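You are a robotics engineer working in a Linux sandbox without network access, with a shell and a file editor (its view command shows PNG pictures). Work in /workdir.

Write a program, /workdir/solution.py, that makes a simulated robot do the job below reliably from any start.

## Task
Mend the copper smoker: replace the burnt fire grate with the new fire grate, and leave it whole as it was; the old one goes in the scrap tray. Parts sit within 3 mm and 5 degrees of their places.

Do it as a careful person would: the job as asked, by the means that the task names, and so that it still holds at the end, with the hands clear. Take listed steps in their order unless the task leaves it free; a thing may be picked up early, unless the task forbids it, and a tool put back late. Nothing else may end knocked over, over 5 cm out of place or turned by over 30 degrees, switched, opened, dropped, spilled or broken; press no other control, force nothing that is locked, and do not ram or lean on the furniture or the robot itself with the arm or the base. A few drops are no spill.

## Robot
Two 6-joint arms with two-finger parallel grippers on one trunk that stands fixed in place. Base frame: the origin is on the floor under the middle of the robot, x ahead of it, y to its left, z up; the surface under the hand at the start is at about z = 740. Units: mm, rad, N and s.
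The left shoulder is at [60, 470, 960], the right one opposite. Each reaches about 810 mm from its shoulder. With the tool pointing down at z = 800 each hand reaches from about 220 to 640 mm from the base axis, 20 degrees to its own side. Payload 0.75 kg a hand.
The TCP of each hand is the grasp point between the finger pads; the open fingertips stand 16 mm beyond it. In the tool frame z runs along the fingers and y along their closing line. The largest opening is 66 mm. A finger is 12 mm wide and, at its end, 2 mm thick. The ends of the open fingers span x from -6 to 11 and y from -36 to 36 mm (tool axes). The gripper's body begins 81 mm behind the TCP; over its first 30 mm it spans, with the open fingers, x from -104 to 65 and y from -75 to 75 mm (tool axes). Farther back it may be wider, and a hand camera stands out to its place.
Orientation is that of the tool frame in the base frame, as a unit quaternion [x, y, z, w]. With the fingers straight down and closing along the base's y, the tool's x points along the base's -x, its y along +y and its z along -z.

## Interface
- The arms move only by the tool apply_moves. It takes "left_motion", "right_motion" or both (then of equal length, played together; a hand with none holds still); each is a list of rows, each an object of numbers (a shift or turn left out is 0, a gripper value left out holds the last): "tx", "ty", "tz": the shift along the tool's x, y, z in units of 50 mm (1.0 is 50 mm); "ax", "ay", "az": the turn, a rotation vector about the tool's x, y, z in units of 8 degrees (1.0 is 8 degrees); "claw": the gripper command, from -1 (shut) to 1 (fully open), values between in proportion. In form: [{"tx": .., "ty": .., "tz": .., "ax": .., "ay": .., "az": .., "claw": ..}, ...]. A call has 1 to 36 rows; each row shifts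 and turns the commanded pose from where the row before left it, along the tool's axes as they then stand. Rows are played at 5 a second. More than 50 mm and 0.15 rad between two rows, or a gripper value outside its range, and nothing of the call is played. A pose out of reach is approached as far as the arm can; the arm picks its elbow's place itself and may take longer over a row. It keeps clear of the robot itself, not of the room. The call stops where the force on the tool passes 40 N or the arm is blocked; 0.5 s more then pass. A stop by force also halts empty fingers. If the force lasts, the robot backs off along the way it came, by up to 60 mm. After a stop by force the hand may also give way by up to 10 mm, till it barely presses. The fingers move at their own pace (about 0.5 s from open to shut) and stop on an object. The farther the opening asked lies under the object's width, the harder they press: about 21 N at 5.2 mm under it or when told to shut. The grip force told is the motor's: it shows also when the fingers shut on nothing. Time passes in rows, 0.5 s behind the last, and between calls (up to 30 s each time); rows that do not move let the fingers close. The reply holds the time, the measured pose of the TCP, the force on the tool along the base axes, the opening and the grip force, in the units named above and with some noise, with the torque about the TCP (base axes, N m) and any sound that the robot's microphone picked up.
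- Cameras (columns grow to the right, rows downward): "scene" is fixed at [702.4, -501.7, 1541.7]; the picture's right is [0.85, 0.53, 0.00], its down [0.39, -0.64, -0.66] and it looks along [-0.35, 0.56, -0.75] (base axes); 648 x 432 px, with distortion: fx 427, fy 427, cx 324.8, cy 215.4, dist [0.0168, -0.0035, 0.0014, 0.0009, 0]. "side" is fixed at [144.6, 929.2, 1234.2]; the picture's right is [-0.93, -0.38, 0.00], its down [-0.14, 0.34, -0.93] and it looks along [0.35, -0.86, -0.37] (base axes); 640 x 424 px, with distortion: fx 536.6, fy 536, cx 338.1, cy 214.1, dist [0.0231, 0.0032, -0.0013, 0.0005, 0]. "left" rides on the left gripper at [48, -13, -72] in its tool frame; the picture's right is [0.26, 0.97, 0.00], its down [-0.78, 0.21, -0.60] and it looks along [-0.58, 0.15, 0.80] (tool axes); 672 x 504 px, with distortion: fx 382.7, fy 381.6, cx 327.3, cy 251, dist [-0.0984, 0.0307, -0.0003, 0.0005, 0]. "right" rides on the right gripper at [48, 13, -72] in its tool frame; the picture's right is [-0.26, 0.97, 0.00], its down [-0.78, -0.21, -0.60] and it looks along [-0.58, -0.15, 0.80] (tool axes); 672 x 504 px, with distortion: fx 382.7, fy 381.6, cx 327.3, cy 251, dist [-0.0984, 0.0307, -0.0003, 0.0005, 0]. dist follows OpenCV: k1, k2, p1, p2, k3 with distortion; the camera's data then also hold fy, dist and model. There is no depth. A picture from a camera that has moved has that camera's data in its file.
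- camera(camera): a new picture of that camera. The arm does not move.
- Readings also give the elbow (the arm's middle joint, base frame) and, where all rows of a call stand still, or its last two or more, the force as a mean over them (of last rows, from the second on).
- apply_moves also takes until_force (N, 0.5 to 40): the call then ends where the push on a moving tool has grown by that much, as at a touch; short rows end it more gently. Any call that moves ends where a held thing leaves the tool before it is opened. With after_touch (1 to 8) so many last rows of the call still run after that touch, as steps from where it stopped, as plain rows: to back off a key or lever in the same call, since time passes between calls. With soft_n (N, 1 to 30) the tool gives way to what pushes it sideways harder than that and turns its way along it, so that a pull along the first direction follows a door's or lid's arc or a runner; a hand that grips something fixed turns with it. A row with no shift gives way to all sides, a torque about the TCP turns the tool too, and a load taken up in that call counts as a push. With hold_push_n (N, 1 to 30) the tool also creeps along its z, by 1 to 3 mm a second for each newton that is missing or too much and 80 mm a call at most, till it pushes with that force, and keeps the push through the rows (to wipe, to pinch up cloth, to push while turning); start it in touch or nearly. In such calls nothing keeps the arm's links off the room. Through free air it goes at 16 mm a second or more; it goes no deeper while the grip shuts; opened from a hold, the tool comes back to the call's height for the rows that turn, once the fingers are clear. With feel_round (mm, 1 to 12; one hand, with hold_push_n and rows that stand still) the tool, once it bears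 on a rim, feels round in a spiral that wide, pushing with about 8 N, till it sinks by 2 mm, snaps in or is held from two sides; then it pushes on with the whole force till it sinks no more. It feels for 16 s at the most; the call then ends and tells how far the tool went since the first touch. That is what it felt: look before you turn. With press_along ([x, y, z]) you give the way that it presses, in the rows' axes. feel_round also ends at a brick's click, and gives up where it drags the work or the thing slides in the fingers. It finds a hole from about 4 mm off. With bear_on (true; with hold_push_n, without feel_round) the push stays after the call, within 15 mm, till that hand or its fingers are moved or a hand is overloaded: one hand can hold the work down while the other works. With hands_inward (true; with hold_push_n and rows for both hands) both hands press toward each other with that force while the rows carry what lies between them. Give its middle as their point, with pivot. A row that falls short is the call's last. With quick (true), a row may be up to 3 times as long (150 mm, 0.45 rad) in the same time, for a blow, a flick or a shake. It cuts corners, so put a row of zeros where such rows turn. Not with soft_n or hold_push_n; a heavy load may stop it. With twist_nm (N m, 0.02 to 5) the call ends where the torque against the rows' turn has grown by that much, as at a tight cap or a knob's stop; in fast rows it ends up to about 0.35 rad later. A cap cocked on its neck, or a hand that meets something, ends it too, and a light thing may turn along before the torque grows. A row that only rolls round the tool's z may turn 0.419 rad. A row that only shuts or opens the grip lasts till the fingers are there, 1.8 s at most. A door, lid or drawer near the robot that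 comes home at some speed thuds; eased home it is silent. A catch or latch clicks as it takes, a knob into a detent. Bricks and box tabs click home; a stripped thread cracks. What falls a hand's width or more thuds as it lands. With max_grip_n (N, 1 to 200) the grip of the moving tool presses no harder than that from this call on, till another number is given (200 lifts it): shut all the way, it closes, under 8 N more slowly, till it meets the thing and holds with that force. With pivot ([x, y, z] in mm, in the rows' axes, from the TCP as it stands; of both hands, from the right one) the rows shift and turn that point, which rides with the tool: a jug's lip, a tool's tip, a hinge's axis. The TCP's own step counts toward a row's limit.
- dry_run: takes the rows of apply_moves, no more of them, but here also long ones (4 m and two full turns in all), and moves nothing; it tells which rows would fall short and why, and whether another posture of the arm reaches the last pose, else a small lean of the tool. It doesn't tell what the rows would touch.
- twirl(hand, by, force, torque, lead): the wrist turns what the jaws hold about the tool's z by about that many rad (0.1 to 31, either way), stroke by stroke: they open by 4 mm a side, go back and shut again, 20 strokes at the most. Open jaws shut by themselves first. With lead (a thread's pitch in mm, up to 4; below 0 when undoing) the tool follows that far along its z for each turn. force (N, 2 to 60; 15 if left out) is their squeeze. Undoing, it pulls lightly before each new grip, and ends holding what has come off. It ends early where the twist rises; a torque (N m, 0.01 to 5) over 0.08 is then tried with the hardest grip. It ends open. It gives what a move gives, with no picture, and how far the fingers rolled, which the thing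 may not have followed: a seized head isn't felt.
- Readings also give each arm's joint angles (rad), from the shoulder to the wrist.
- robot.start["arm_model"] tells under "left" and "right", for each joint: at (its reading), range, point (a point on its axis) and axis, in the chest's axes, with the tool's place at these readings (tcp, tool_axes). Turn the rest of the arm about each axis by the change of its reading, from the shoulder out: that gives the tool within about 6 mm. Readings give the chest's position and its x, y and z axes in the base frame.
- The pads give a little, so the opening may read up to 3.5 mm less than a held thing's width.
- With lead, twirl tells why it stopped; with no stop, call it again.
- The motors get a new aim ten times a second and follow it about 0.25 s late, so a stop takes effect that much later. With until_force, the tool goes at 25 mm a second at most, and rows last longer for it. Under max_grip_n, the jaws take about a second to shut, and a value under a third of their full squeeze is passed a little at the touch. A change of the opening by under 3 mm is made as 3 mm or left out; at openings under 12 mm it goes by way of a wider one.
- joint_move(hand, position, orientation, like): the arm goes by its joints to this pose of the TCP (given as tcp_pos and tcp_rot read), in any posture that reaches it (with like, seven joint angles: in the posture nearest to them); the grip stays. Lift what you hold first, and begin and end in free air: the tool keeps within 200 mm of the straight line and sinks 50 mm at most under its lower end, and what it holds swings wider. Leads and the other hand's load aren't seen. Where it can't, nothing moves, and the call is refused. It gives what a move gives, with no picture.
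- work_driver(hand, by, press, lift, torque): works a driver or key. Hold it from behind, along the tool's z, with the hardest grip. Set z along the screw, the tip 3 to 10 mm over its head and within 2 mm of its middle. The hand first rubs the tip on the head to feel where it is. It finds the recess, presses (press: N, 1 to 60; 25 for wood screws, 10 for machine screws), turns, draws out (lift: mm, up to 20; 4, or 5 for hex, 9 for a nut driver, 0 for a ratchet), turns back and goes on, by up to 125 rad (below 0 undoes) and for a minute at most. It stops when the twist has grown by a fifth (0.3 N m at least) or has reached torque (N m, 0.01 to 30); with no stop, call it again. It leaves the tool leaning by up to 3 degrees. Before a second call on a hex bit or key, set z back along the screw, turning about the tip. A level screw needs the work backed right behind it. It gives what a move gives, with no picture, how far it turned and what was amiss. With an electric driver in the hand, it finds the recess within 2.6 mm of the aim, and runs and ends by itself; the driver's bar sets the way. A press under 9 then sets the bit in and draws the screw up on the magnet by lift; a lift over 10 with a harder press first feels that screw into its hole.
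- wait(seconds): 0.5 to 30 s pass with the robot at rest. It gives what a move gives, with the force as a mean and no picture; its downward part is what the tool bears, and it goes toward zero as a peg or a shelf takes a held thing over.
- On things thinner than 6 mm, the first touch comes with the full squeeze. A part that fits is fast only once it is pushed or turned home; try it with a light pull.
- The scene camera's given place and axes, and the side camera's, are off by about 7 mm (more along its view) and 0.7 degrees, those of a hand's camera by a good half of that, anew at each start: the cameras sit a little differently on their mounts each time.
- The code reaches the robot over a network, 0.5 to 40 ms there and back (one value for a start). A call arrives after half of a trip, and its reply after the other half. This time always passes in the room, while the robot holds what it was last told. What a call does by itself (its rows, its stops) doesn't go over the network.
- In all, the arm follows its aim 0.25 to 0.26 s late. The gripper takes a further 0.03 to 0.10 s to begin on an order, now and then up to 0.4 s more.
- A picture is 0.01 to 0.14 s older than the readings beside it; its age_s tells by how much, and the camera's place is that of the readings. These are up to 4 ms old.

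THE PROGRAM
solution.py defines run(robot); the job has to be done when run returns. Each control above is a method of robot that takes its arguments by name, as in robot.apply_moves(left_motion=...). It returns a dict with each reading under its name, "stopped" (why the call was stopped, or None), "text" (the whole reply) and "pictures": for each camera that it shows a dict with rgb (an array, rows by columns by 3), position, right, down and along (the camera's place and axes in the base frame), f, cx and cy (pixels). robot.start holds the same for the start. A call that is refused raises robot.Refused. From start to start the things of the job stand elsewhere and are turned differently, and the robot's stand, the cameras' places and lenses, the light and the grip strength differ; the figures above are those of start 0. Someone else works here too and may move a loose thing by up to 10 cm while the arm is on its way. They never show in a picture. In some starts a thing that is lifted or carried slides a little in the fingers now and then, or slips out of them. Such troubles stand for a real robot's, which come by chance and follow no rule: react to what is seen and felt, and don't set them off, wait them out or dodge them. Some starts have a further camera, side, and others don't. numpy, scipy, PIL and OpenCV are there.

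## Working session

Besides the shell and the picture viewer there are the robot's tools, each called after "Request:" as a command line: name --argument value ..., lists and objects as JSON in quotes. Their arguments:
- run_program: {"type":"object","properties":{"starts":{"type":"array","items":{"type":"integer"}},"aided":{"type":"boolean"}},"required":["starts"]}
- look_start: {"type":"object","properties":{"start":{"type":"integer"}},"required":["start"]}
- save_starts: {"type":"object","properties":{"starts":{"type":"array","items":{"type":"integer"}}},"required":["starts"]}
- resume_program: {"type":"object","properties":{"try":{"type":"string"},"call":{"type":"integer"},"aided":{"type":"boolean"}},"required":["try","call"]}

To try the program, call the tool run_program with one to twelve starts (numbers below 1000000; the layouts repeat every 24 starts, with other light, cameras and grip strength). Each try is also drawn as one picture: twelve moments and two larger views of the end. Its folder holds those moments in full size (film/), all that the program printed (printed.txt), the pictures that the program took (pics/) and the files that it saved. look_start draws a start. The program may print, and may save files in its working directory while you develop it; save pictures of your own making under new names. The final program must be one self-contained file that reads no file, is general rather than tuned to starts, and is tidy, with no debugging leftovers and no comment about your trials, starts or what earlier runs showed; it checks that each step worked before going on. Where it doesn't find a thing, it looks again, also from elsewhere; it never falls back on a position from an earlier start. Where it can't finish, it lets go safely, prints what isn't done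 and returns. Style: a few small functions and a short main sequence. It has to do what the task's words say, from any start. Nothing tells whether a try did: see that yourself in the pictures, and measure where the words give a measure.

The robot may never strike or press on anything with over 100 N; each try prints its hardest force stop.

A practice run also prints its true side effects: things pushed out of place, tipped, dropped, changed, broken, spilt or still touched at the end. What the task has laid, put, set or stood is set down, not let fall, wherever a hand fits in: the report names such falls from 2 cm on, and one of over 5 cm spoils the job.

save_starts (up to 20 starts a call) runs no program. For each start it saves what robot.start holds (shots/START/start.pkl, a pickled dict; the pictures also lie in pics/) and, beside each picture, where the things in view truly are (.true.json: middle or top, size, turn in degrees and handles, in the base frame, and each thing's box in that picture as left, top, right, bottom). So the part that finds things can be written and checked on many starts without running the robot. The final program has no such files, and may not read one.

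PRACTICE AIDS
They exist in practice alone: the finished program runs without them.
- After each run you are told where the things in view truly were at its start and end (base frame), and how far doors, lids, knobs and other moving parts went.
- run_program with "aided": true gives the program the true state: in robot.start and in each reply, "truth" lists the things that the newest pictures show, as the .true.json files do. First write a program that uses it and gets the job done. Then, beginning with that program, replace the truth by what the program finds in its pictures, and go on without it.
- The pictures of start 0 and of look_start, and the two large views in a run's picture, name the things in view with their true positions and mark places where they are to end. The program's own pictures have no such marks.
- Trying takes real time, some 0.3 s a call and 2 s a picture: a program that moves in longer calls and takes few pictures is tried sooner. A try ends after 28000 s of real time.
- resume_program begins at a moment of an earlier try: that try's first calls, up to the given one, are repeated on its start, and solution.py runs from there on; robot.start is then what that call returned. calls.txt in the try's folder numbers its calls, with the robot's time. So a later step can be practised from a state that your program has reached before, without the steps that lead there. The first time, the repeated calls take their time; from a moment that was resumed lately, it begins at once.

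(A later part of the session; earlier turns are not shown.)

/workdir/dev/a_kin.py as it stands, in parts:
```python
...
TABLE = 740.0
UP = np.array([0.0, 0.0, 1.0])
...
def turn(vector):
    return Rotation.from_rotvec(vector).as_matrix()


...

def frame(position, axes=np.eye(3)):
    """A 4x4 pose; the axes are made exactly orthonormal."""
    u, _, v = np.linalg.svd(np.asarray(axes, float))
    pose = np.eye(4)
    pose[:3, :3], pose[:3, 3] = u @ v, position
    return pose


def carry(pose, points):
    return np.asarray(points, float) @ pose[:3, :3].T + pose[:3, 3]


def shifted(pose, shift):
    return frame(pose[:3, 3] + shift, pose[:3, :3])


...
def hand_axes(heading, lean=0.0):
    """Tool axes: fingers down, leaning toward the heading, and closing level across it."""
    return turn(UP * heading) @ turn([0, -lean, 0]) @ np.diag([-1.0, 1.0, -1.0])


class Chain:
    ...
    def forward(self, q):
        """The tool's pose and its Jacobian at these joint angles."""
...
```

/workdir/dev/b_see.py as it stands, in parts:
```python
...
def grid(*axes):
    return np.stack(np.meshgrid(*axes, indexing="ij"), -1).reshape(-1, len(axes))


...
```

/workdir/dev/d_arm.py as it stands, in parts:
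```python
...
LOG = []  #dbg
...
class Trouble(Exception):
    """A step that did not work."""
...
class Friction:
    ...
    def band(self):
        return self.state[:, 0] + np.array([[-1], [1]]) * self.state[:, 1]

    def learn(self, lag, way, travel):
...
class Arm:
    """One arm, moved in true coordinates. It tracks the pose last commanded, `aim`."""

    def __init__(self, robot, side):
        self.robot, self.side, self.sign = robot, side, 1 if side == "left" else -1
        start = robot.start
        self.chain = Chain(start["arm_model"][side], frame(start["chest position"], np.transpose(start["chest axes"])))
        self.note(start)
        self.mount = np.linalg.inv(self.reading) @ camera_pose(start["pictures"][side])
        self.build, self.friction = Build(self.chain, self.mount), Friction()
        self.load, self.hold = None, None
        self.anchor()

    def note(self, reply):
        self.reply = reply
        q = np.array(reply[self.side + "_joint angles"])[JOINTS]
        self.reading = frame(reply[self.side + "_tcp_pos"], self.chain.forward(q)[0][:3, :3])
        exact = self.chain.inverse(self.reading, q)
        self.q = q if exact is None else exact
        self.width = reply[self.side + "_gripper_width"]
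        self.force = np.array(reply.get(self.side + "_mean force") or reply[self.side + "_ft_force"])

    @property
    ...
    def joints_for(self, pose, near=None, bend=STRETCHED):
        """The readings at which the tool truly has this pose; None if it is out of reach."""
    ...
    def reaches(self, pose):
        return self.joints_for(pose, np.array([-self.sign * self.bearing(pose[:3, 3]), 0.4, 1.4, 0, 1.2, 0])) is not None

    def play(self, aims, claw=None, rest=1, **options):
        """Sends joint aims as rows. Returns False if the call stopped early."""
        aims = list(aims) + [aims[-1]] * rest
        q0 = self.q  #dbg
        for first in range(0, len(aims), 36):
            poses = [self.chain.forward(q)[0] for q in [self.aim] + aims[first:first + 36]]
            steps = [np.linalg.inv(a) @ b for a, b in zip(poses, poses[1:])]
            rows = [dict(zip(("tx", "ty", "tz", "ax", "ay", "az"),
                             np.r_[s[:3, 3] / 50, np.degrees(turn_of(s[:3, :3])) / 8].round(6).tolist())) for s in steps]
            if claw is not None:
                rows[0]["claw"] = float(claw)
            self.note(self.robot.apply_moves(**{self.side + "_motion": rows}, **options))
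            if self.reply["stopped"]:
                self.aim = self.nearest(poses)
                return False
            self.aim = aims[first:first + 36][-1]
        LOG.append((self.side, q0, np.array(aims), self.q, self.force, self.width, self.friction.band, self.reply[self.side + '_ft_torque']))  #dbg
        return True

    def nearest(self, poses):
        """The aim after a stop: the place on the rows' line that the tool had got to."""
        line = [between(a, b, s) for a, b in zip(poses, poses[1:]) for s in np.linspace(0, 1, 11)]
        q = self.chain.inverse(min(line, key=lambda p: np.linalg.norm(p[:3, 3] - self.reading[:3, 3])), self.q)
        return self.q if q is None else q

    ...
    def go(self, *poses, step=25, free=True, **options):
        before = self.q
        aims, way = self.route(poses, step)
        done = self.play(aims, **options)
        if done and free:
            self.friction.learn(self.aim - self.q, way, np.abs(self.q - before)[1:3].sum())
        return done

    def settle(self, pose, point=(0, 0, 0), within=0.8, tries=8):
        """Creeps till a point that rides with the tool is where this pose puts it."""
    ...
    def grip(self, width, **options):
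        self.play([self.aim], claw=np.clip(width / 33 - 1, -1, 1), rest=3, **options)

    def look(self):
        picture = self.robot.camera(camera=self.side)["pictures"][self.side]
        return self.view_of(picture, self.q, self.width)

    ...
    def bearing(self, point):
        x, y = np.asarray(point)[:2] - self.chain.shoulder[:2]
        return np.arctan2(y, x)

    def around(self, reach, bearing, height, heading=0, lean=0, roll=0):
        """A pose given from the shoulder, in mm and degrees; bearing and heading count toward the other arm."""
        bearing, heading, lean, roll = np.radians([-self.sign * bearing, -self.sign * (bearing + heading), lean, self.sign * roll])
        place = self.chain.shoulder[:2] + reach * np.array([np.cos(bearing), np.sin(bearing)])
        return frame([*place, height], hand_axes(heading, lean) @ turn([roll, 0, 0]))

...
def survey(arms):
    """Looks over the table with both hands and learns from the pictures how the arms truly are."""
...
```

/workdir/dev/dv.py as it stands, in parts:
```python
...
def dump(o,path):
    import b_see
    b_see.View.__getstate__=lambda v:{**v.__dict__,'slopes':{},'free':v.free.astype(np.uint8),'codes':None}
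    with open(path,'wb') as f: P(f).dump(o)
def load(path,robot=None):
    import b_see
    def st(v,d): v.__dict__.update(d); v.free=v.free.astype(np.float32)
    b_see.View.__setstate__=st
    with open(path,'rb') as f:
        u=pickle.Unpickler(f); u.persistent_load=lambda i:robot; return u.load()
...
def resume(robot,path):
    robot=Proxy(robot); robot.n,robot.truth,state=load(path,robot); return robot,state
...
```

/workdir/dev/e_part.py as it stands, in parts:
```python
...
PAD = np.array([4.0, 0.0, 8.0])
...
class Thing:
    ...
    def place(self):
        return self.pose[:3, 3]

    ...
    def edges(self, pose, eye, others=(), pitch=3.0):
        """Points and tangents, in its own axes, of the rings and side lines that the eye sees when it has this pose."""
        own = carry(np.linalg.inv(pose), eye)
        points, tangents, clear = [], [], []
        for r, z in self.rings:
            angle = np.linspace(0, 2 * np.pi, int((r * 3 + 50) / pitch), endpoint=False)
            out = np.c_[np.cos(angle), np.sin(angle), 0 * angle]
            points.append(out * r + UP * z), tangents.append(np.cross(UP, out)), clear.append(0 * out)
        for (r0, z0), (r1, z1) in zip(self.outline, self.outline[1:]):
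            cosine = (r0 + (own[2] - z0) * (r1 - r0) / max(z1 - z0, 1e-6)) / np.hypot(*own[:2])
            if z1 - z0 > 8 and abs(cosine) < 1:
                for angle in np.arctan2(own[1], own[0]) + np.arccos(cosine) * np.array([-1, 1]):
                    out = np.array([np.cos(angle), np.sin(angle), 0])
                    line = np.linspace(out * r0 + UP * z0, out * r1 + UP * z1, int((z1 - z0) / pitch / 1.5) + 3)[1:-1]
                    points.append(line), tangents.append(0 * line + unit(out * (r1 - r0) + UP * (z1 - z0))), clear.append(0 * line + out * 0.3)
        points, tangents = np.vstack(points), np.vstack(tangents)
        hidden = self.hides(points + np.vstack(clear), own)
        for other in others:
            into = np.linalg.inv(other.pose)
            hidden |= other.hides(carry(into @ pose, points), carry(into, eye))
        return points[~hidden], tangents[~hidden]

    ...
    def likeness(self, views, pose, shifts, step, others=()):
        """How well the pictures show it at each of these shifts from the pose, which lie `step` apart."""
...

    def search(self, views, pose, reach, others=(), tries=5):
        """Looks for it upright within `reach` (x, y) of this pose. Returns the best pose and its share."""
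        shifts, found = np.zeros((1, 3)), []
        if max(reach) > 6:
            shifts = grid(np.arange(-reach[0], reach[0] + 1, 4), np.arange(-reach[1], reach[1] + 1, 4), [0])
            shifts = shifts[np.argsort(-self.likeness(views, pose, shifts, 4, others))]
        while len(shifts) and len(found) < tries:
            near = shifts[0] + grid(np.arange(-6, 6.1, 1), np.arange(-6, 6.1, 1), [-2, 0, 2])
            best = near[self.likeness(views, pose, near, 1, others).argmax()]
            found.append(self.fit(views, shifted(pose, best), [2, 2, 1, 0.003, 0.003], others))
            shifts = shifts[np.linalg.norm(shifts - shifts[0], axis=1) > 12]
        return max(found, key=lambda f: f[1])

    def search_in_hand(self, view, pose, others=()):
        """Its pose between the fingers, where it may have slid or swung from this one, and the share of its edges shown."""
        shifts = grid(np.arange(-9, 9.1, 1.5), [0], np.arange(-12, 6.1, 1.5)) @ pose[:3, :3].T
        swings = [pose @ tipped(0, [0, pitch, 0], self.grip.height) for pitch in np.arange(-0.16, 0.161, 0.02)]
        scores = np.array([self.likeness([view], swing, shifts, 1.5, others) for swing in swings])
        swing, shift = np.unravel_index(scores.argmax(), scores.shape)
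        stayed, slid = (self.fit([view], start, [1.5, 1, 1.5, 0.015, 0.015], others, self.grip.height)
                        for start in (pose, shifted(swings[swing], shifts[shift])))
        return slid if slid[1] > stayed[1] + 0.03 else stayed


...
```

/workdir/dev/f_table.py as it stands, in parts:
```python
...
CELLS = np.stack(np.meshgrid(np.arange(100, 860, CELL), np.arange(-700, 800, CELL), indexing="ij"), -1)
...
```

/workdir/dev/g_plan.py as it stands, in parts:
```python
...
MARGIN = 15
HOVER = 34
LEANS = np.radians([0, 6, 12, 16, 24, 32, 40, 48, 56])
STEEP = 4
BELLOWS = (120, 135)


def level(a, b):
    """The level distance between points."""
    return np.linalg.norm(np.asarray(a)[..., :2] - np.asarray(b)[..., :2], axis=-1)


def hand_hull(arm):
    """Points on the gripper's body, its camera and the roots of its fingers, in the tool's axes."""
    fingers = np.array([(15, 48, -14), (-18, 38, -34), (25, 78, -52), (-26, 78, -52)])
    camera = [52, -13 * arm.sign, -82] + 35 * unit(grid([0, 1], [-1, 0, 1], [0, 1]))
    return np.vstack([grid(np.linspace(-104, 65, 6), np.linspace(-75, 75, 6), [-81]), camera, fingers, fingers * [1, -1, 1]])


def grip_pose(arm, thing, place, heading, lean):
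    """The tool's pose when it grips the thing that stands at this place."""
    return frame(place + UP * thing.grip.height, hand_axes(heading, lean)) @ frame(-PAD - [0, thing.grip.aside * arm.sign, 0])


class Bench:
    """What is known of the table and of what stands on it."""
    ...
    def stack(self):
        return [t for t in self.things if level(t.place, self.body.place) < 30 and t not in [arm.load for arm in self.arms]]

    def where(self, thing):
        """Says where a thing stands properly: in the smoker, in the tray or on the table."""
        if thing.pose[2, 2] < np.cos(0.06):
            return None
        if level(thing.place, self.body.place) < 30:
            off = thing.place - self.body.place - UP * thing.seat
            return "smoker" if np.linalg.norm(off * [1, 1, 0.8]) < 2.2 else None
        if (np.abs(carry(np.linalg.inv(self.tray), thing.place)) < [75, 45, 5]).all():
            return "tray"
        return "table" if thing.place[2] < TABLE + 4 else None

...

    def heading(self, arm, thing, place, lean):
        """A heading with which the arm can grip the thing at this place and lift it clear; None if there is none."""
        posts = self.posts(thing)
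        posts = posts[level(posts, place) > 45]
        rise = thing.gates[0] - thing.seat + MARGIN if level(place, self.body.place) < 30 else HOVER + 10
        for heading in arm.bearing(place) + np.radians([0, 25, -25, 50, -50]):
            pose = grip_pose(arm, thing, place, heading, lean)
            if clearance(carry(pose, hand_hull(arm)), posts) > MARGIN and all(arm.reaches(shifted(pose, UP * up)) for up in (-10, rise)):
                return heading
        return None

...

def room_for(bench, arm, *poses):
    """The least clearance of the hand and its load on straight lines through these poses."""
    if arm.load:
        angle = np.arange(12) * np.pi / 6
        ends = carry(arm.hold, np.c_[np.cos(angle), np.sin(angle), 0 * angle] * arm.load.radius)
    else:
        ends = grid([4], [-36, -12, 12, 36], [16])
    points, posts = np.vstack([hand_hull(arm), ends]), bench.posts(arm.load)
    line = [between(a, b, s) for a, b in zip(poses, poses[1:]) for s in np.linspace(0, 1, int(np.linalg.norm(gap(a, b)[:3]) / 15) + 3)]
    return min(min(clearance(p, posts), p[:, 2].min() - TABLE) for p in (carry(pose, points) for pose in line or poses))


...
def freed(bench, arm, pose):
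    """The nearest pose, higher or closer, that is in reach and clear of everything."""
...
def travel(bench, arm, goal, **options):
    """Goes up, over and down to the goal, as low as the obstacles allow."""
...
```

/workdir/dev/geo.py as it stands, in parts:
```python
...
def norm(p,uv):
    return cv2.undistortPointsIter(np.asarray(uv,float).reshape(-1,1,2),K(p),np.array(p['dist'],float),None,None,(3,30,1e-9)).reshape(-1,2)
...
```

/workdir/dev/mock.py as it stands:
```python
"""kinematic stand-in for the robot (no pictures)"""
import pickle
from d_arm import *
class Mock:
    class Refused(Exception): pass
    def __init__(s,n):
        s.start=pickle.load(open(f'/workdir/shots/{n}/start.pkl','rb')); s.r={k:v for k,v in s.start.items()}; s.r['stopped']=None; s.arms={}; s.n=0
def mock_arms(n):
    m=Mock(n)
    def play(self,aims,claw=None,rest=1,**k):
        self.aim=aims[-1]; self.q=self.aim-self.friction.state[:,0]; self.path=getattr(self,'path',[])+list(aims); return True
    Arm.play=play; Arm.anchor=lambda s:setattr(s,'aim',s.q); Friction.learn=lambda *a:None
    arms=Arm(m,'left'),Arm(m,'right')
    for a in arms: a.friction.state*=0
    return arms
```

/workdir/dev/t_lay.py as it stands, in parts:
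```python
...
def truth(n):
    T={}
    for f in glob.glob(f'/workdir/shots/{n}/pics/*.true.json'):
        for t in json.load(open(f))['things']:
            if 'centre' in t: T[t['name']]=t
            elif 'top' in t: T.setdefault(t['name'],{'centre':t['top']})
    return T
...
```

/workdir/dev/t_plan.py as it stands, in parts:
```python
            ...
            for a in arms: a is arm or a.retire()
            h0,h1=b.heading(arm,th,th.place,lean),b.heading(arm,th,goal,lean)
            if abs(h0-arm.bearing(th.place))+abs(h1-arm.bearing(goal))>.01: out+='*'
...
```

View /workdir/v/m1.png

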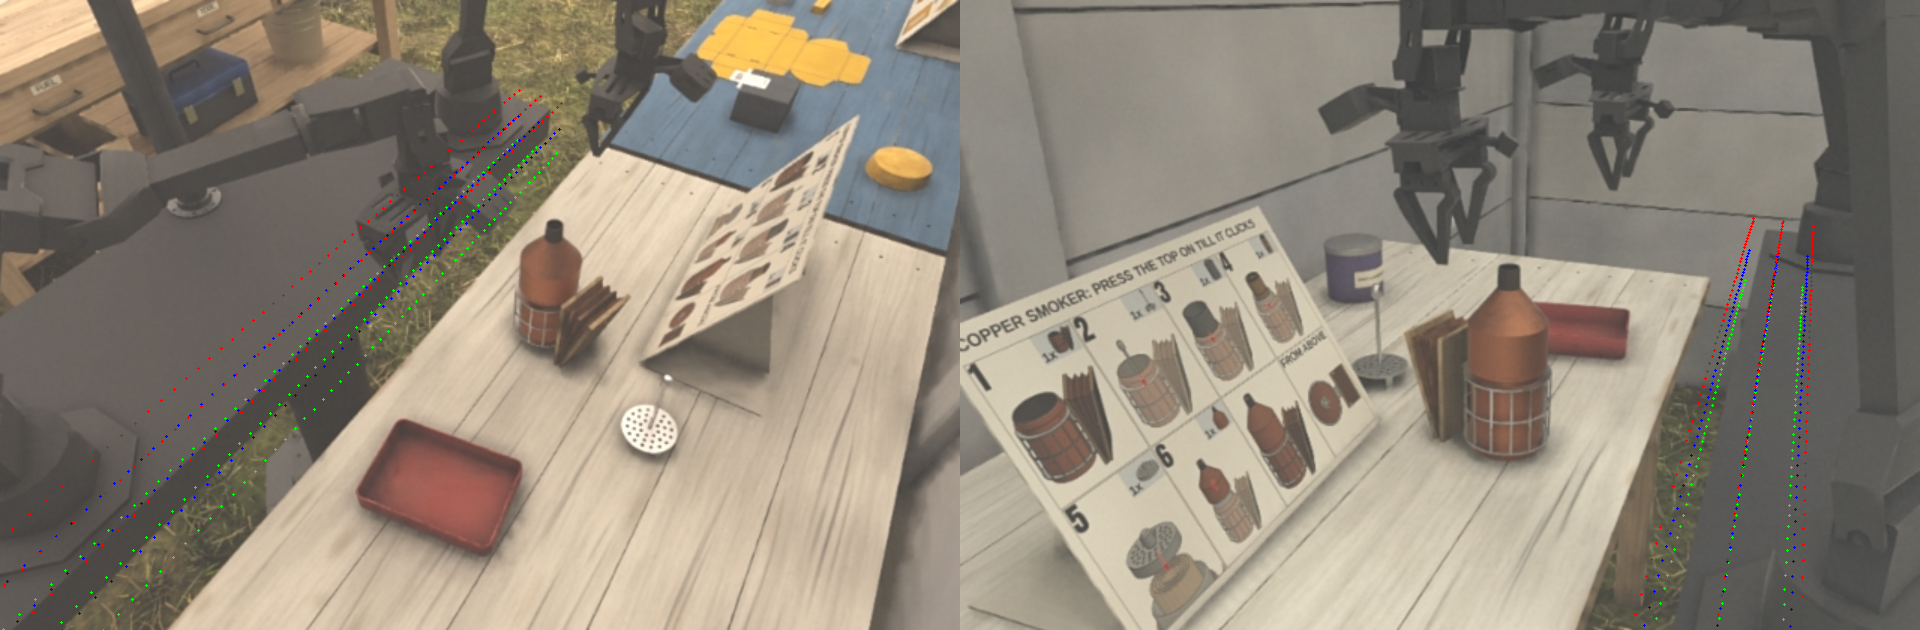

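```bash
cd /workdir/dev; python3 - <<'E'
s=open('g_plan.py').read()
s=s.replace("camera = [52, -13 * arm.sign, -82] + 35 *","camera = [54, -13 * arm.sign, -80] + 24 *")
old=s[s.index('    def heading(self'):s.index('def room_for')]
new='''    def in_smoker(self, place):
        return level(place, self.body.place) < 30

    def heading(self, arm, thing, place, lean, lift=LOW):
        """A heading with which the arm can grip the thing at this place and lift its foot that high; None if there is none."""
        posts = self.posts(thing)
        posts = posts[level(posts, place) > 45]
        lift = thing.gates[0] + MARGIN if self.in_smoker(place) else lift
        for heading in arm.bearing(place) + np.radians([0, 25, -25, 50, -50]):
            pose = grip_pose(arm, thing, place, heading, lean)
            if clearance(arm, carry(pose, hand_hull(arm)), posts) > 10 and all(
                    arm.reaches(shifted(pose, UP * up)) for up in (-10, TABLE + lift - place[2])):
                return heading
        return None

    def lean(self, arm, thing, source, lift, goal=None):
        """The least lean that serves the arm at both places; None if there is none. It is kept small at the smoker."""
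        ends = [(source, lift)] if goal is None else [(goal, HIGH), (source, lift)]
        leans = LEANS[:STEEP] if any(self.in_smoker(place) for place, _ in ends) else LEANS
        return next((lean for lean in leans if all(self.heading(arm, thing, p, lean, up) is not None for p, up in ends)), None)

    def spots(self, thing, arms):
        """Bare places where the thing can stand, the handiest for these arms first."""
        cells, room = CELLS[::5, ::5].reshape(-1, 2), self.bare[::5, ::5].ravel()
        posts = self.posts(thing)[2:]
        room = np.minimum(room, (level(cells[:, None], posts) - posts[:, 2]).min(1)) - thing.radius
        away = np.array([level(cells, arm.chain.shoulder) for arm in arms])
        cost = 0.3 * level(cells, thing.place) + 1.3 * np.maximum(away, 330).max(0) - 3 * np.minimum(room, 55)
        fit = np.flatnonzero((room > 15) & (away.min(0) > 250) & (away.max(0) < 700))
        return [np.r_[cells[k], TABLE] for k in fit[np.argsort(cost[fit])]]

    def goals(self, thing, target):
        if target == "smoker":
            return [self.body.place + UP * thing.seat]
        return [carry(self.tray, [along, 0, 0]) for along in (0, -25, 25)] if target == "tray" else []

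    def plan(self, thing, target):
        """Which arm carries the thing next, with what lean, and where to: the target, or a spot on the way."""
        goals = self.goals(thing, target)
        arms = sorted(self.arms, key=lambda arm: level(arm.chain.shoulder, thing.place))
        for lift in (HIGH, LOW):
            able = [arm for arm in arms if self.lean(arm, thing, thing.place, lift) is not None]
            for arm, goal in product(able, goals):
                lean = self.lean(arm, thing, thing.place, lift, goal)
                if lean is not None and lean <= LEANS[STEEP]:
                    return arm, lean, goal
            for arm in able:
                second = min(self.arms, key=lambda a: level(a.chain.shoulder, goals[0])) if goals else arm
                for spot in self.spots(thing, (arm, second))[:80]:
                    lean = self.lean(arm, thing, thing.place, lift, spot)
                    if lean is not None and (not goals or self.lean(second, thing, spot, HIGH, goals[0]) is not None):
                        return arm, lean, spot
        raise Trouble(f"no arm can carry the {thing.name} to the {target}")


def clearance(arm, points, posts):
    """How far these points keep from the posts and from the robot's own stand."""
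    stand = (points - arm.chain.shoulder - STAND)[:, ::2].max(1)
    return min(np.maximum(level(points[:, None], posts) - posts[:, 2], points[:, 2:] - posts[:, 3]).min(), stand.min())


'''
s=s.replace(old,new).replace("min(clearance(p, posts)","min(clearance(arm, p, posts)")
s=s.replace("BELLOWS = (120, 135)\n","BELLOWS = (120, 135)\nLOW, HIGH = 45, 165\nSTAND = (130, 0, -120)\n")
s=s.replace('''        return [t for t in self.things if level(t.place, self.body.place) < 30 and''','''        return [t for t in self.things if self.in_smoker(t.place) and''').replace("        if level(thing.place, self.body.place) < 30:\n            off","        if self.in_smoker(thing.place):\n            off")
open('g_plan.py','w').write(s)
s=open('t_plan.py').read()
s=s.replace("b.heading(arm,th,goal,lean)","b.heading(arm,th,goal,lean,HIGH)")
open('t_plan.py','w').write(s)
E
OMP_NUM_THREADS=2 python3 t_plan.py
```

```text
0 True fun:l0^202 spa:l0^184 fue:l0^174 lin:l0^174 bur:l12^165 bur:r12^154 new:l56*^165 new:l0^165 lin:l0^174 fue:l0^174 spa:l0^184 fun:l0^187  2.8
1 True fun:l0^202 spa:l0^184 fue:l0^174 lin:l0^174 bur:l0^165 bur:r0^64 new:l0^165 lin:l0^174 fue:l0^159 spa:l0^184 fun:l0^187  1.8
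10 True fun:l12^202 spa:l6^184 fue:l12^174 lin:l6*^174 bur:l12^165 bur:r24^154 new:l12^165 lin:l6*^159 fue:l12^174 spa:l6^184 fun:l12^202  3.5
13 True fun:l6*^202 spa:l0^184 fue:l0^174 lin:l0^174 bur:l0^165 bur:r0^64 new:l12^165 lin:l0^174 fue:l0^174 spa:l0^184 fun:l6*^202  2.5
15 True fun:l6^202 spa:l0^184 fue:l6^174 lin:l0^174 bur:l0^165 bur:r0^154 new:r12^165 new:l0^165 lin:l0^174 fue:l6^159 spa:l0^184 fun:l6^187  3.2
17 True fun:l0*^202 spa:l0^184 fue:l0^174 lin:l0*^174 bur:l12^165 bur:r12^154 new:l0^165 lin:l0*^159 fue:l0^174 spa:l0^184 fun:l0*^187  1.7
18 True fun:l0*^202 spa:l0^184 fue:l0^174 lin:l0^174 bur:l16^165 new:l48*^165 new:l0^165 lin:l0^174 fue:l0^174 spa:l0^184 fun:l0*^187  2.0
2 True fun:l0^202 spa:l0^184 fue:l0^174 lin:l0^174 bur:l0^165 bur:r6^154 new:l16^165 lin:l0^174 fue:l0^159 spa:l0^184 fun:l0^187  2.2
22 True fun:l0*^202 spa:l0^184 fue:l0^174 lin:l0^174 bur:l6^165 bur:r0^64 new:r40^60 new:l12^165 lin:l0^174 fue:l0^159 spa:l0^184 fun:l0*^187  4.4
23 True fun:l6^202 spa:l0^184 fue:l0*^174 lin:l0^174 bur:l0^165 bur:r0^154 new:r0^165 new:l0^165 lin:l0^174 fue:l0*^159 spa:l0^184 fun:l6^187  2.9
5 True fun:l6*^202 spa:l0^184 fue:l0^174 lin:l0^174 bur:l6^165 bur:r0*^154 new:l0^165 lin:l0^174 fue:l0^174 spa:l0^184 fun:l6*^202  1.8
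9 True fun:l6^202 spa:l0^184 fue:l0*^174 lin:l0^174 bur:l0*^165 bur:r0^169 new:r0*^45 new:l0^165 lin:l0^174 fue:l0*^174 spa:l0^184 fun:l6^187  2.4
```

View /workdir/v/m1.png

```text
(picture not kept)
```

```bash
cd /workdir/dev; python3 - <<'E'
s=open('g_plan.py').read()
s=s.replace('''        posts = self.posts(thing)[2:]
        room = np.minimum(room, (level(cells[:, None], posts) - posts[:, 2]).min(1)) - thing.radius
''','''        posts = self.posts(thing)
        gaps = level(cells[:, None], posts) - posts[:, 2]
        gaps[:, :2] += 15
        room = np.minimum(room, gaps.min(1)) - thing.radius
''')
s=s.replace('''        leans = LEANS[:STEEP] if any(self.in_smoker(place) for place, _ in ends) else LEANS
''','''        leans = LEANS[:STEEP] if lift == HIGH or any(self.in_smoker(place) for place, _ in ends) else LEANS
''').replace("if lean is not None and lean <= LEANS[STEEP]:","if lean is not None and lean < LEANS[STEEP]:").replace(" It is kept small at the smoker.","")
s=s.replace("LEANS = np.radians([0, 6, 12, 16, 24, 32, 40, 48, 56])\nSTEEP = 4","LEANS = np.radians([0, 6, 12, 18, 24, 30, 36, 42, 48, 54, 60])\nSTEEP = 4")
open('g_plan.py','w').write(s)
E
OMP_NUM_THREADS=2 python3 t_plan.py
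cat > t_stiff.py <<'E'
from dv import *
from mock import *
import glob
L,R=mock_arms(4)
rows=[];F=[]
for f in glob.glob('../runs/0*/LOG.pkl'):
    for e in load(f):
        if e[0]!='left': continue
        q,aim,force=e[3],e[2][-1],e[4]
        J=L.chain.forward(q)[1].copy(); J[:3]/=1000
        Jt=np.linalg.inv(J.T)[:3]
        rows.append(np.c_[Jt*(aim-q),Jt[:,1:3]*J[2,1:3],Jt]); F.append(force)
A=np.vstack(rows); F=np.concatenate(F); k=np.linalg.lstsq(A,F,rcond=None)[0]; print(len(F),k,(A@k-F).std(),F.std())
E
python3 t_stiff.py
```

```text
0 True fun:l0^202 spa:l0^184 fue:l0^174 lin:l0^174 bur:l6^165 bur:r6^154 new:l42*^165 new:l0^165 lin:l0^174 fue:l0^174 spa:l0^184 fun:l0^187  2.6
1 True fun:l0^202 spa:l0^184 fue:l0^174 lin:l0^174 bur:l0^165 bur:r0^64 new:l0^165 lin:l0^174 fue:l0^174 spa:l0^184 fun:l0^187  1.5
10 True fun:l12^202 spa:l6^184 fue:l12^174 lin:l6*^174  TROUBLE no arm can carry the burnt grate to the tray 2.4
13 True fun:l0^202 spa:l0^184 fue:l0^174 lin:l0*^174 bur:l0^165 bur:r0^64 new:l12^165 lin:l0*^174 fue:l0^174 spa:l0^184 fun:l0^187  2.1
15 True fun:l6^202 spa:l0^184 fue:l6^174 lin:l0^174 bur:l18^165 bur:r0^154 new:r12^165 new:l18^165 lin:l0^174 fue:l6^159 spa:l0^184 fun:l6^187  3.5
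17 True fun:l0^202 spa:l0^184 fue:l0^174 lin:l0^174  TROUBLE no arm can carry the burnt grate to the tray 2.8
18 True fun:l0^202 spa:l0^184 fue:l0^174 lin:l0^174 bur:l18^165 new:l36*^165 new:l0^165 lin:l0^174 fue:l0^174 spa:l0^184 fun:l0^187  1.8
2 True fun:l0^202 spa:l0^184 fue:l0^174 lin:l0^174 bur:l0^165 bur:r0^154 new:l18^165 lin:l0^174 fue:l0^159 spa:l0^184 fun:l0^187  1.5
22 True fun:l0^202 spa:l0^184 fue:l0^174 lin:l0^174 bur:l6^165 bur:r0^64 new:r30^60 new:l18^165 lin:l0^174 fue:l0^159 spa:l0^184 fun:l0^187  3.7
23 True fun:l6^202 spa:l0^184 fue:l0*^174 lin:l0^174 bur:l0^165 bur:r0^154 new:r0^165 new:l0^165 lin:l0^174 fue:l0*^159 spa:l0^184 fun:l6^187  3.1
5 True fun:l0^202 spa:l0^184 fue:l0^174 lin:l0^174 bur:l6^165 bur:r0*^64 new:l0^165 lin:l0^174 fue:l0^174 spa:l0^184 fun:l0^202  1.6
9 True fun:l6^202 spa:l0^184 fue:l0*^174 lin:l0^174 bur:l0^165 bur:r0^154 new:r0^45 new:l0^165 lin:l0^174 fue:l0*^174 spa:l0^184 fun:l6^202  2.4Traceback (most recent call last):
  File "/workdir/dev/t_stiff.py", line 13, in <module>
    A=np.vstack(rows); F=np.concatenate(F); k=np.linalg.lstsq(A,F,rcond=None)[0]; print(len(F),k,(A@k-F).std(),F.std())
                                              ~~~~~~~~~~~~~~~^^^^^^^^^^^^^^^^
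    raise LinAlgError('Incompatible dimensions')
numpy.linalg.LinAlgError: Incompatible dimensions
```

```bash
cd /workdir/dev; python3 - <<'E'
s=open('g_plan.py').read()
old=s[s.index("        gaps = level(cells[:, None], posts)"):s.index("        return [np.r_[cells[k], TABLE]")]
new='''        gaps = level(cells[:, None], posts) - posts[:, 2]
        room = np.minimum(room, gaps[:, 2:].min(1)) - thing.radius
        ease = np.minimum(np.minimum(room, gaps[:, 0] + 15 - thing.radius), 55)
        away = np.array([level(cells, arm.chain.shoulder) for arm in arms])
        cost = 0.3 * level(cells, thing.place) + 1.6 * np.maximum(away, 330).max(0) - 3 * ease
        fit = np.flatnonzero((room > 15) & (away.min(0) > 250) & (away.max(0) < 650))
'''
s=s.replace(old,new).replace("(arm, second))[:80]","(arm, second))[:150]")
open('g_plan.py','w').write(s)
s=open('t_stiff.py').read()
s=s.replace("        q,aim,force=","        if np.shape(e[4])!=(3,): continue\n        q,aim,force=")
open('t_stiff.py','w').write(s)
E
OMP_NUM_THREADS=2 python3 t_plan.py; python3 t_stiff.py
```

```text
0 True fun:l0^202 spa:l0^184 fue:l0^174 lin:l0^174 bur:l6^165 bur:r6^154 new:l42*^165 new:l0^165 lin:l0^174 fue:l0^174 spa:l0^184 fun:l0^187  2.4
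1 True fun:l0^202 spa:l0^184 fue:l0^174 lin:l0^174 bur:l0^165 bur:r0^64 new:l0^165 lin:l0^174 fue:l0^174 spa:l0^184 fun:l0^187  1.4
10 True fun:l12^202 spa:l6^184 fue:l12^174 lin:l6*^174 bur:l12^165 bur:r18^169 new:l12^165 lin:l6*^159 fue:l12^174 spa:l6^184 fun:l12^202  2.7
13 True fun:l0^202 spa:l0^184 fue:l0^174 lin:l0*^174 bur:l0^165 bur:r0^64 new:l12^165 lin:l0*^174 fue:l0^159 spa:l0^184 fun:l0^187  1.9
15 True fun:l6^202 spa:l0^184 fue:l6^174 lin:l0^174 bur:l0^165 bur:r0^154 new:r12^165 new:l0^165 lin:l0^174 fue:l6^159 spa:l0^184 fun:l6^187  2.8
17 True fun:l0^202 spa:l0^184 fue:l0^174 lin:l0^174 bur:l12^165 bur:r12^154 new:l0^165 lin:l0^159 fue:l0^174 spa:l0^184 fun:l0^202  1.7
18 True fun:l0^202 spa:l0^184 fue:l0^174 lin:l0^174 bur:l18^165 new:l36*^165 new:l0^165 lin:l0^174 fue:l0^174 spa:l0^184 fun:l0^187  1.7
2 True fun:l0^202 spa:l0^184 fue:l0^174 lin:l0^174 bur:l0^165 bur:r0^154 new:l18^165 lin:l0^174 fue:l0^159 spa:l0^184 fun:l0^187  1.4
22 True fun:l0^202 spa:l0^184 fue:l0^174 lin:l0^174 bur:l6^165 bur:r0^64 new:r30^60 new:l18^165 lin:l0^159 fue:l0^159 spa:l0^184 fun:l0^187  3.2
23 True fun:l6^202 spa:l0^184 fue:l0*^174 lin:l0^174 bur:l0^165 bur:r0^154 new:r0^165 new:l0^165 lin:l0^174 fue:l0*^159 spa:l0^184 fun:l6^187  2.7
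5 True fun:l0^202 spa:l0^184 fue:l0^174 lin:l0^174 bur:l0^165 bur:r0*^154 new:l0^165 lin:l0^174 fue:l0^174 spa:l0^184 fun:l0^202  1.6
9 True fun:l6^202 spa:l0^184 fue:l0*^174 lin:l0^174 bur:l0^165 bur:r0^154 new:r0^45 new:l0^165 lin:l0^174 fue:l0*^174 spa:l0^184 fun:l6^202  2.1
600 [-28.85 -96.56 -93.85  32.86  43.08   8.73   5.54   8.13   0.24   0.63   1.97  -0.73   0.1   -0.15] 2.830037989601797 6.079666972216122
```

```bash
cd /workdir/dev; python3 - <<'E'
s=open('e_part.py').read()
s=s.replace('''            into = np.linalg.inv(other.pose)
''','''            riding = level(other.place, self.place) < 30
            into = np.linalg.inv(shifted(other.pose, (pose[:3, 3] - self.place) * [1, 1, 0] * riding))
''')
old=s[s.index("    def search(self"):s.index("    def search_in_hand")]
new='''    def search_near(self, views, pose, reach, others=()):
        """Looks for it within a few millimetres of this pose. Returns the best pose and its share."""
        near = grid(np.arange(-reach, reach + 0.1), np.arange(-reach, reach + 0.1), [-2, 0, 2])
        best = near[self.likeness(views, pose, near, 1, others).argmax()]
        return self.fit(views, shifted(pose, best), [2, 2, 1, 0.003, 0.003], others)

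    def search(self, views, pose, reach, others=()):
        """The same, within a wide `reach` (x, y) of this pose."""
        shifts, found = grid(np.arange(-reach[0], reach[0] + 1, 4), np.arange(-reach[1], reach[1] + 1, 4), [0]), []
        shifts = shifts[np.argsort(-self.likeness(views, pose, shifts, 4, others))]
        while len(shifts) and len(found) < 5:
            found.append(self.search_near(views, shifted(pose, shifts[0]), 6, others))
            shifts = shifts[level(shifts, shifts[0]) > 12]
        return max(found, key=lambda f: f[1])

'''
s=s.replace(old,new)
open('e_part.py','w').write(s)
s=open('g_plan.py').read()
lv=s[s.index("def level(a, b):"):s.index("def hand_hull")]
s=s.replace(lv,'')
open('g_plan.py','w').write(s)
s=open('a_kin.py').read()
s=s.replace("def frame(position",lv+"def frame(position")
open('a_kin.py','w').write(s)
s=open('d_arm.py').read()
s=s.replace('''        self.load, self.hold = None, None
''','').replace('''It tracks the pose last commanded, `aim`."""
''','''It tracks the joint angles last commanded, `aim`.

    `load` is the thing that it carries, and `hold` that thing's pose in the tool's axes."""
    load, hold, heard = None, None, ""
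''').replace('''        self.force = np.array(reply.get(self.side + "_mean force") or reply[self.side + "_ft_force"])
''','''        self.force = np.array(reply.get(self.side + "_mean force") or reply[self.side + "_ft_force"])  #dbg
        self.heard += str(reply.get("heard") or "")
        if self.load:
            self.load.pose = self.pose @ self.hold
''')
s=s.replace('''        """Sends joint aims as rows. Returns False if the call stopped early."""''','''        """Sends joint aims as rows."""''').replace('''                self.aim = self.nearest(poses)
                return False
''','''                self.aim = self.nearest(poses)
                raise Trouble(f"the {self.side} arm was stopped: {self.reply['stopped']}")
''').replace('''  #dbg
        return True
''','''  #dbg
''').replace('''        done = self.play(aims, **options)
        if done and free:
            self.friction.learn(self.aim - self.q, way, np.abs(self.q - before)[1:3].sum())
        return done
''','''        self.play(aims, **options)
        if free:
            self.friction.learn(self.aim - self.q, way, np.abs(self.q - before)[1:3].sum())
''')
open('d_arm.py','w').write(s)
E
cat > h_job.py <<'E'
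from g_plan import *
from dv import say  #dbg


# ---------------------------------------------------------------- finding things again

SURE = 0.45
VIEWPOINTS = [(20, 0, 75), (120, 0, 150), (60, 90, 130), (60, -90, 130)]


def upright(pose):
    return frame(pose[:3, 3])


def recognise(bench, thing, views):
    """Updates where the thing stands, along with what it stands in. Says whether the pictures show it."""
    stack = bench.stack() if thing in bench.stack() else [thing]
    lead = max(stack, key=lambda t: t.place[2] + t.height - 100 * (t in (bench.old, bench.new)))
    pose, share = lead.search_near(views, upright(lead.pose), 6, bench.near(lead))
    if share < SURE + 0.1:
        pose, share = max((pose, share), lead.search(views, upright(lead.pose), (120, 120), bench.near(lead)), key=lambda f: f[1])
    say('rec', lead, pose, share)  #dbg
    if share < SURE:
        return False
    shift = (pose[:3, 3] - lead.place) * [1, 1, 0]
    for part in stack:
        if part is lead:
            part.pose = pose
        elif np.linalg.norm(shift) > 2.5:
            part.pose = shifted(part.pose, shift)
    for part in [t for t in stack if t in (bench.body, thing) and t is not lead]:
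        pose, share = part.search_near(views, upright(part.pose), 2, bench.near(part))
        say(' +', part, pose, share)  #dbg
        if share > 0.3:
            part.pose = pose
    return True


def viewpoint(arm, point, back, aside, up):
    heading = arm.bearing(point)
    return frame(point + turn(UP * heading) @ [-back, aside, up], hand_axes(heading))


def locate(bench, arm, thing):
    """Looks at the thing with the empty hand, from further places if need be. Returns the pictures."""
    views = []
    for offset in VIEWPOINTS:
        travel(bench, arm, freed(bench, arm, viewpoint(arm, thing.place + UP * thing.height, *offset)), claw=1, rest=2)
        views.append(arm.look())
        if recognise(bench, thing, views):
            return views
    raise Trouble(f"the {thing.name} is not to be seen")


def check_hold(bench, arm):
    """Sees how the load lies in the fingers now. Returns the picture."""
    view, thing = arm.look(), arm.load
    pose, share = thing.search_in_hand(view, view.tool @ arm.hold, bench.near(thing))
    say('hold', thing, pose, share, view.tool @ arm.hold, arm)  #dbg
    if share > 0.3:
        arm.hold = np.linalg.inv(view.tool) @ pose
        thing.pose = arm.pose @ arm.hold
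    return view


# ---------------------------------------------------------------- taking and putting

STIFFNESS = np.array([100, 100, 100, 30, 30, 30]) * 1000.0


def take(bench, arm, thing, lean):
    """Grips the thing and lifts it clear. Returns False if it has moved, so that a new plan is needed."""
    expected = thing.place
    views = locate(bench, arm, thing)
    heading = bench.heading(arm, thing, thing.place, lean)
    if heading is None or level(thing.place, expected) > 15:
        return False
    expected = thing.place
    travel(bench, arm, shifted(grip_pose(arm, thing, thing.place, heading, lean), UP * HOVER), step=15, rest=2)
    if not recognise(bench, thing, views[-1:] + [arm.look()]) or level(thing.place, expected) > 5:
        return False
    pose = grip_pose(arm, thing, thing.place, heading, lean)
    arm.grip(thing.grip.opening)
    arm.go(shifted(pose, UP * 20), pose, step=6)
    arm.settle(pose, PAD)
    arm.hold = np.linalg.inv(arm.pose) @ frame(thing.place, turn(UP * heading))
    arm.grip(0, max_grip_n=thing.grip.squeeze)
    say('grip', thing, arm.pose @ arm.hold, arm.width, thing.pose, arm)  #dbg
    if abs(arm.width - thing.grip.width) > 3:
        raise Trouble(f"the fingers missed the {thing.name}")
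    lift = thing.gates[0] + MARGIN - thing.seat if bench.in_smoker(thing.place) else LOW
    arm.load = thing
    arm.go(shifted(pose, UP * 20), step=3, free=False)
    check_hold(bench, arm)
    arm.go(shifted(pose, UP * lift), step=7)
    say('lift', thing, arm.load.pose, arm.width, None, arm)  #dbg
    return True


def hand_for(arm, place, height, heading):
    """The tool's pose that holds the load upright with its foot over the place, at this height."""
    return frame([*place[:2], height], turn(UP * heading)) @ np.linalg.inv(arm.hold)


def lower(arm, place, heights, heading):
    """Lets the load down to each height in turn. Says whether it sank freely."""
    for height in heights:
        far = arm.load.place[2] - height > 20
        arm.go(hand_for(arm, place, height, heading), step=7 if far else 2.5, free=False)
        say('low', arm.load, arm.load.pose, arm.width, frame([*place[:2], height]), arm)  #dbg
        if arm.load.place[2] > max(height, place[2]) + 4:
            return False
    return True


def press_home(arm, place, heading):
    """Pushes the load straight down, harder and harder, till it clicks."""
    for force in range(4, 37, 4):
        if "click" in arm.heard:
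            return True
        q = arm.joints_for(hand_for(arm, place, arm.load.place[2], heading))
        push = arm.chain.forward(q)[1][2] * -force / STIFFNESS
        arm.play([q + np.where(push > 0, *arm.friction.band[::-1]) + push], rest=2)
        say(f'press{force}', arm.load, arm.load.pose, arm.width, frame(place), arm)  #dbg
    return "click" in arm.heard


def let_go(arm):
    thing, arm.load = arm.load, None
    arm.go(arm.pose, free=False)
    arm.grip(thing.grip.opening)
    arm.go(shifted(arm.pose, UP * HOVER), step=7, free=False)


def set_down(bench, arm, place, lean):
    thing = arm.load
    heading = bench.heading(arm, thing, place, lean, HIGH)
    travel(bench, arm, hand_for(arm, place, place[2] + LOW, heading), step=18)
    for _ in range(3):
        check_hold(bench, arm)
        if lower(arm, place, place[2] + np.array([8, -3]), heading):
            return let_go(arm)
        arm.go(shifted(arm.pose, UP * 12), step=4, free=False)
    raise Trouble(f"the {thing.name} does not come down")


def insert(bench, arm, lean):
    thing, body = arm.load, bench.body
    heading = bench.heading(arm, thing, body.place, lean)
    above = hand_for(arm, body.place, TABLE + thing.gates[0] + MARGIN + 5, heading)
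    aside = arm.sign * (1 if thing.grip.aside else -1)
    travel(bench, arm, freed(bench, arm, shifted(above, turn(UP * heading) @ [-40, -105 * aside, 0])), step=18, rest=2)
    views = [check_hold(bench, arm)]
    if not recognise(bench, body, views):
        raise Trouble("the smoker is not to be seen")
    travel(bench, arm, hand_for(arm, body.place, TABLE + thing.gates[0] + MARGIN, heading), step=12)
    for attempt in range(4):
        check_hold(bench, arm)
        place, arm.heard = body.place + UP * thing.seat, ""
        for gate in body.place[2] + np.array(thing.gates):
            arm.go(hand_for(arm, place, gate + 6, heading), step=4)
            arm.settle(hand_for(arm, place, gate + 6, heading), arm.hold[:3, 3], 0.6)
            if not lower(arm, place, [gate + 1, gate - 8], heading):
                break
        else:
            if press_home(arm, place, heading) if thing is bench.layers[-1] else lower(arm, place, place[2] + np.array([6, -3]), heading):
                return let_go(arm)
        arm.go(hand_for(arm, place, TABLE + thing.gates[0] + 10, heading), step=5, free=False)
    raise Trouble(f"the {thing.name} does not go in")


def bring(bench, thing, target):
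    for _ in range(6):
        if bench.where(thing) == target:
            return
        arm, lean, place = bench.plan(thing, target)
        say(f'PLAN {arm.side} {np.degrees(lean):.0f} {place.round()}', thing)  #dbg
        for other in bench.arms:
            if other is not arm:
                rest(bench, other)
        if take(bench, arm, thing, lean):
            if bench.in_smoker(place):
                insert(bench, arm, lean)
            else:
                set_down(bench, arm, place, lean)
            locate(bench, arm, thing)
            say('TRUTH', thing, arm=arm)  #dbg
    raise Trouble(f"the {thing.name} did not get to the {target}")


def rest(bench, arm):
    home = arm.around(300, 12, 1090)
    if level(arm.pose[:3, 3], home[:3, 3]) > 20:
        travel(bench, arm, home)
E
cat >> dv.py <<'E'
NAMES={'bur':'burnt fire grate','new':'new fire grate','lin':'fire liner','fue':'fuel cartridge','spa':'spark screen','fun':'smoker funnel top','smo':'copper smoker'}
LINES=[]
def true_foot(robot,key):
    t=[v for k,v in robot.truth.items() if NAMES[key].split()[-1] in k and (key not in('bur','new') or key in k) and (key!='smo' or 'copper' in k)]
    if not t: return None
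    t=t[0]; c=np.array(t['centre'],float); c[2]=t['foot_top_z'][0]
    if key=='smo': a=np.radians(t['yaw']); c[:2]-=33.5*np.array([np.cos(a),np.sin(a)])
    return c,t['tilt']
def say(tag,thing,pose=None,share=None,ref=None,arm=None):
    k=thing.name[:3]; s=f'{tag} {k}'
    f=lambda v:' '.join(f'{x:.1f}' for x in v)
    if pose is not None:
        ref=thing.pose if ref is None else ref
        s+=f' @{f(pose[:3,3])} d({f(pose[:3,3]-ref[:3,3])}) t({f(np.degrees(pose[:2,2]))}) {share:.2f}'
    if arm is not None:
        s+=f' F({f(arm.force)}) n{arm.robot.n} {arm.heard}'
        if tag in('TRUTH','lift') and hasattr(arm.robot,'truth'): s+=f' true {true_foot(arm.robot,k)} body {true_foot(arm.robot,"smo")}'
    LINES.append(s)
    with open('log.txt','a') as o: o.write(s+'\n')
E
cat > ../solution.py <<'E'
import sys; sys.path.insert(0,'/workdir/dev')
from h_job import *
from dv import *
import traceback
def run(robot):
    d='/workdir/runs/013_start'+os.getcwd().split('start')[-1]
    robot,arms=resume(robot,d+'/ck52.pkl')
    views,marks,_=load(d+'/survey.pkl')
    b=Bench(arms,views,marks)
    steps=[(t,'table') for t in b.layers[::-1]]+[(b.old,'tray'),(b.new,'smoker')]+[(t,'smoker') for t in b.layers]
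    try:
        for i,(thing,target) in enumerate(steps):
            bring(b,thing,target)
            dump((robot.n,robot.truth,(b,i+1)),f'ck{robot.n}.pkl'); say(f'CK {robot.n}',thing)
        for a in arms: rest(b,a)
        print('done')
    except Exception: print(traceback.format_exc()[-600:])
    dump(LOG,'LOG.pkl')
E
python3 -c "import h_job"
```

```text
(no output)
```

Request:
resume_program --try "013_start1" --call 52 --aided true

```text
start 1: the program ran to its end; ended at 330 s after 154 calls; force stops 0; side effects: none; picture: runs/014_start1/film.png
truly, at the start (base frame, mm): copper smoker middle [465.0, 276.0, 807.0], turned -37.0 degrees; new fire grate middle [363.0, 82.0, 810.0], turned 118.0 degrees; spark screen middle [438.0, 296.0, 898.0], turned -37.0 degrees; smoker funnel top middle [438.0, 296.0, 905.0], turned -37.0 degrees; scrap tray top [488.0, -165.0, 744.0], turned -54.0 degrees; scrap tray middle [488.0, -165.0, 757.0], turned -54.0 degrees; smoker leaflet middle [684.0, 472.0, 873.0], turned -89.0 degrees
truly, at the end (base frame, mm): copper smoker middle [463.0, 277.0, 807.0], turned -37.0 degrees; new fire grate middle [363.0, 82.0, 810.0], turned 118.0 degrees; steel fire liner middle [436.0, 298.0, 820.0], turned -37.0 degrees; fuel cartridge middle [436.0, 298.0, 829.0], turned -37.0 degrees; spark screen middle [338.0, 628.0, 754.0], turned 10.0 degrees; smoker funnel top middle [340.0, 482.0, 797.0], turned -10.0 degrees; scrap tray top [488.0, -165.0, 744.0], turned -54.0 degrees; smoker leaflet middle [684.0, 472.0, 873.0], turned -89.0 degrees; scrap tray middle [488.0, -165.0, 757.0], turned -54.0 degrees
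  !! 62 None {'heard': 'pop'} []
Traceback (most recent call last):
  File "solution.py", line 13, in run
    bring(b,thing,target)
    ~~~~~^^^^^^^^^^^^^^^^
  File "/workdir/dev/h_job.py", line 188, in bring
    raise Trouble(f"the {thing.name} did not get to the {target}")
d_arm.Trouble: the spark screen did not get to the table
```

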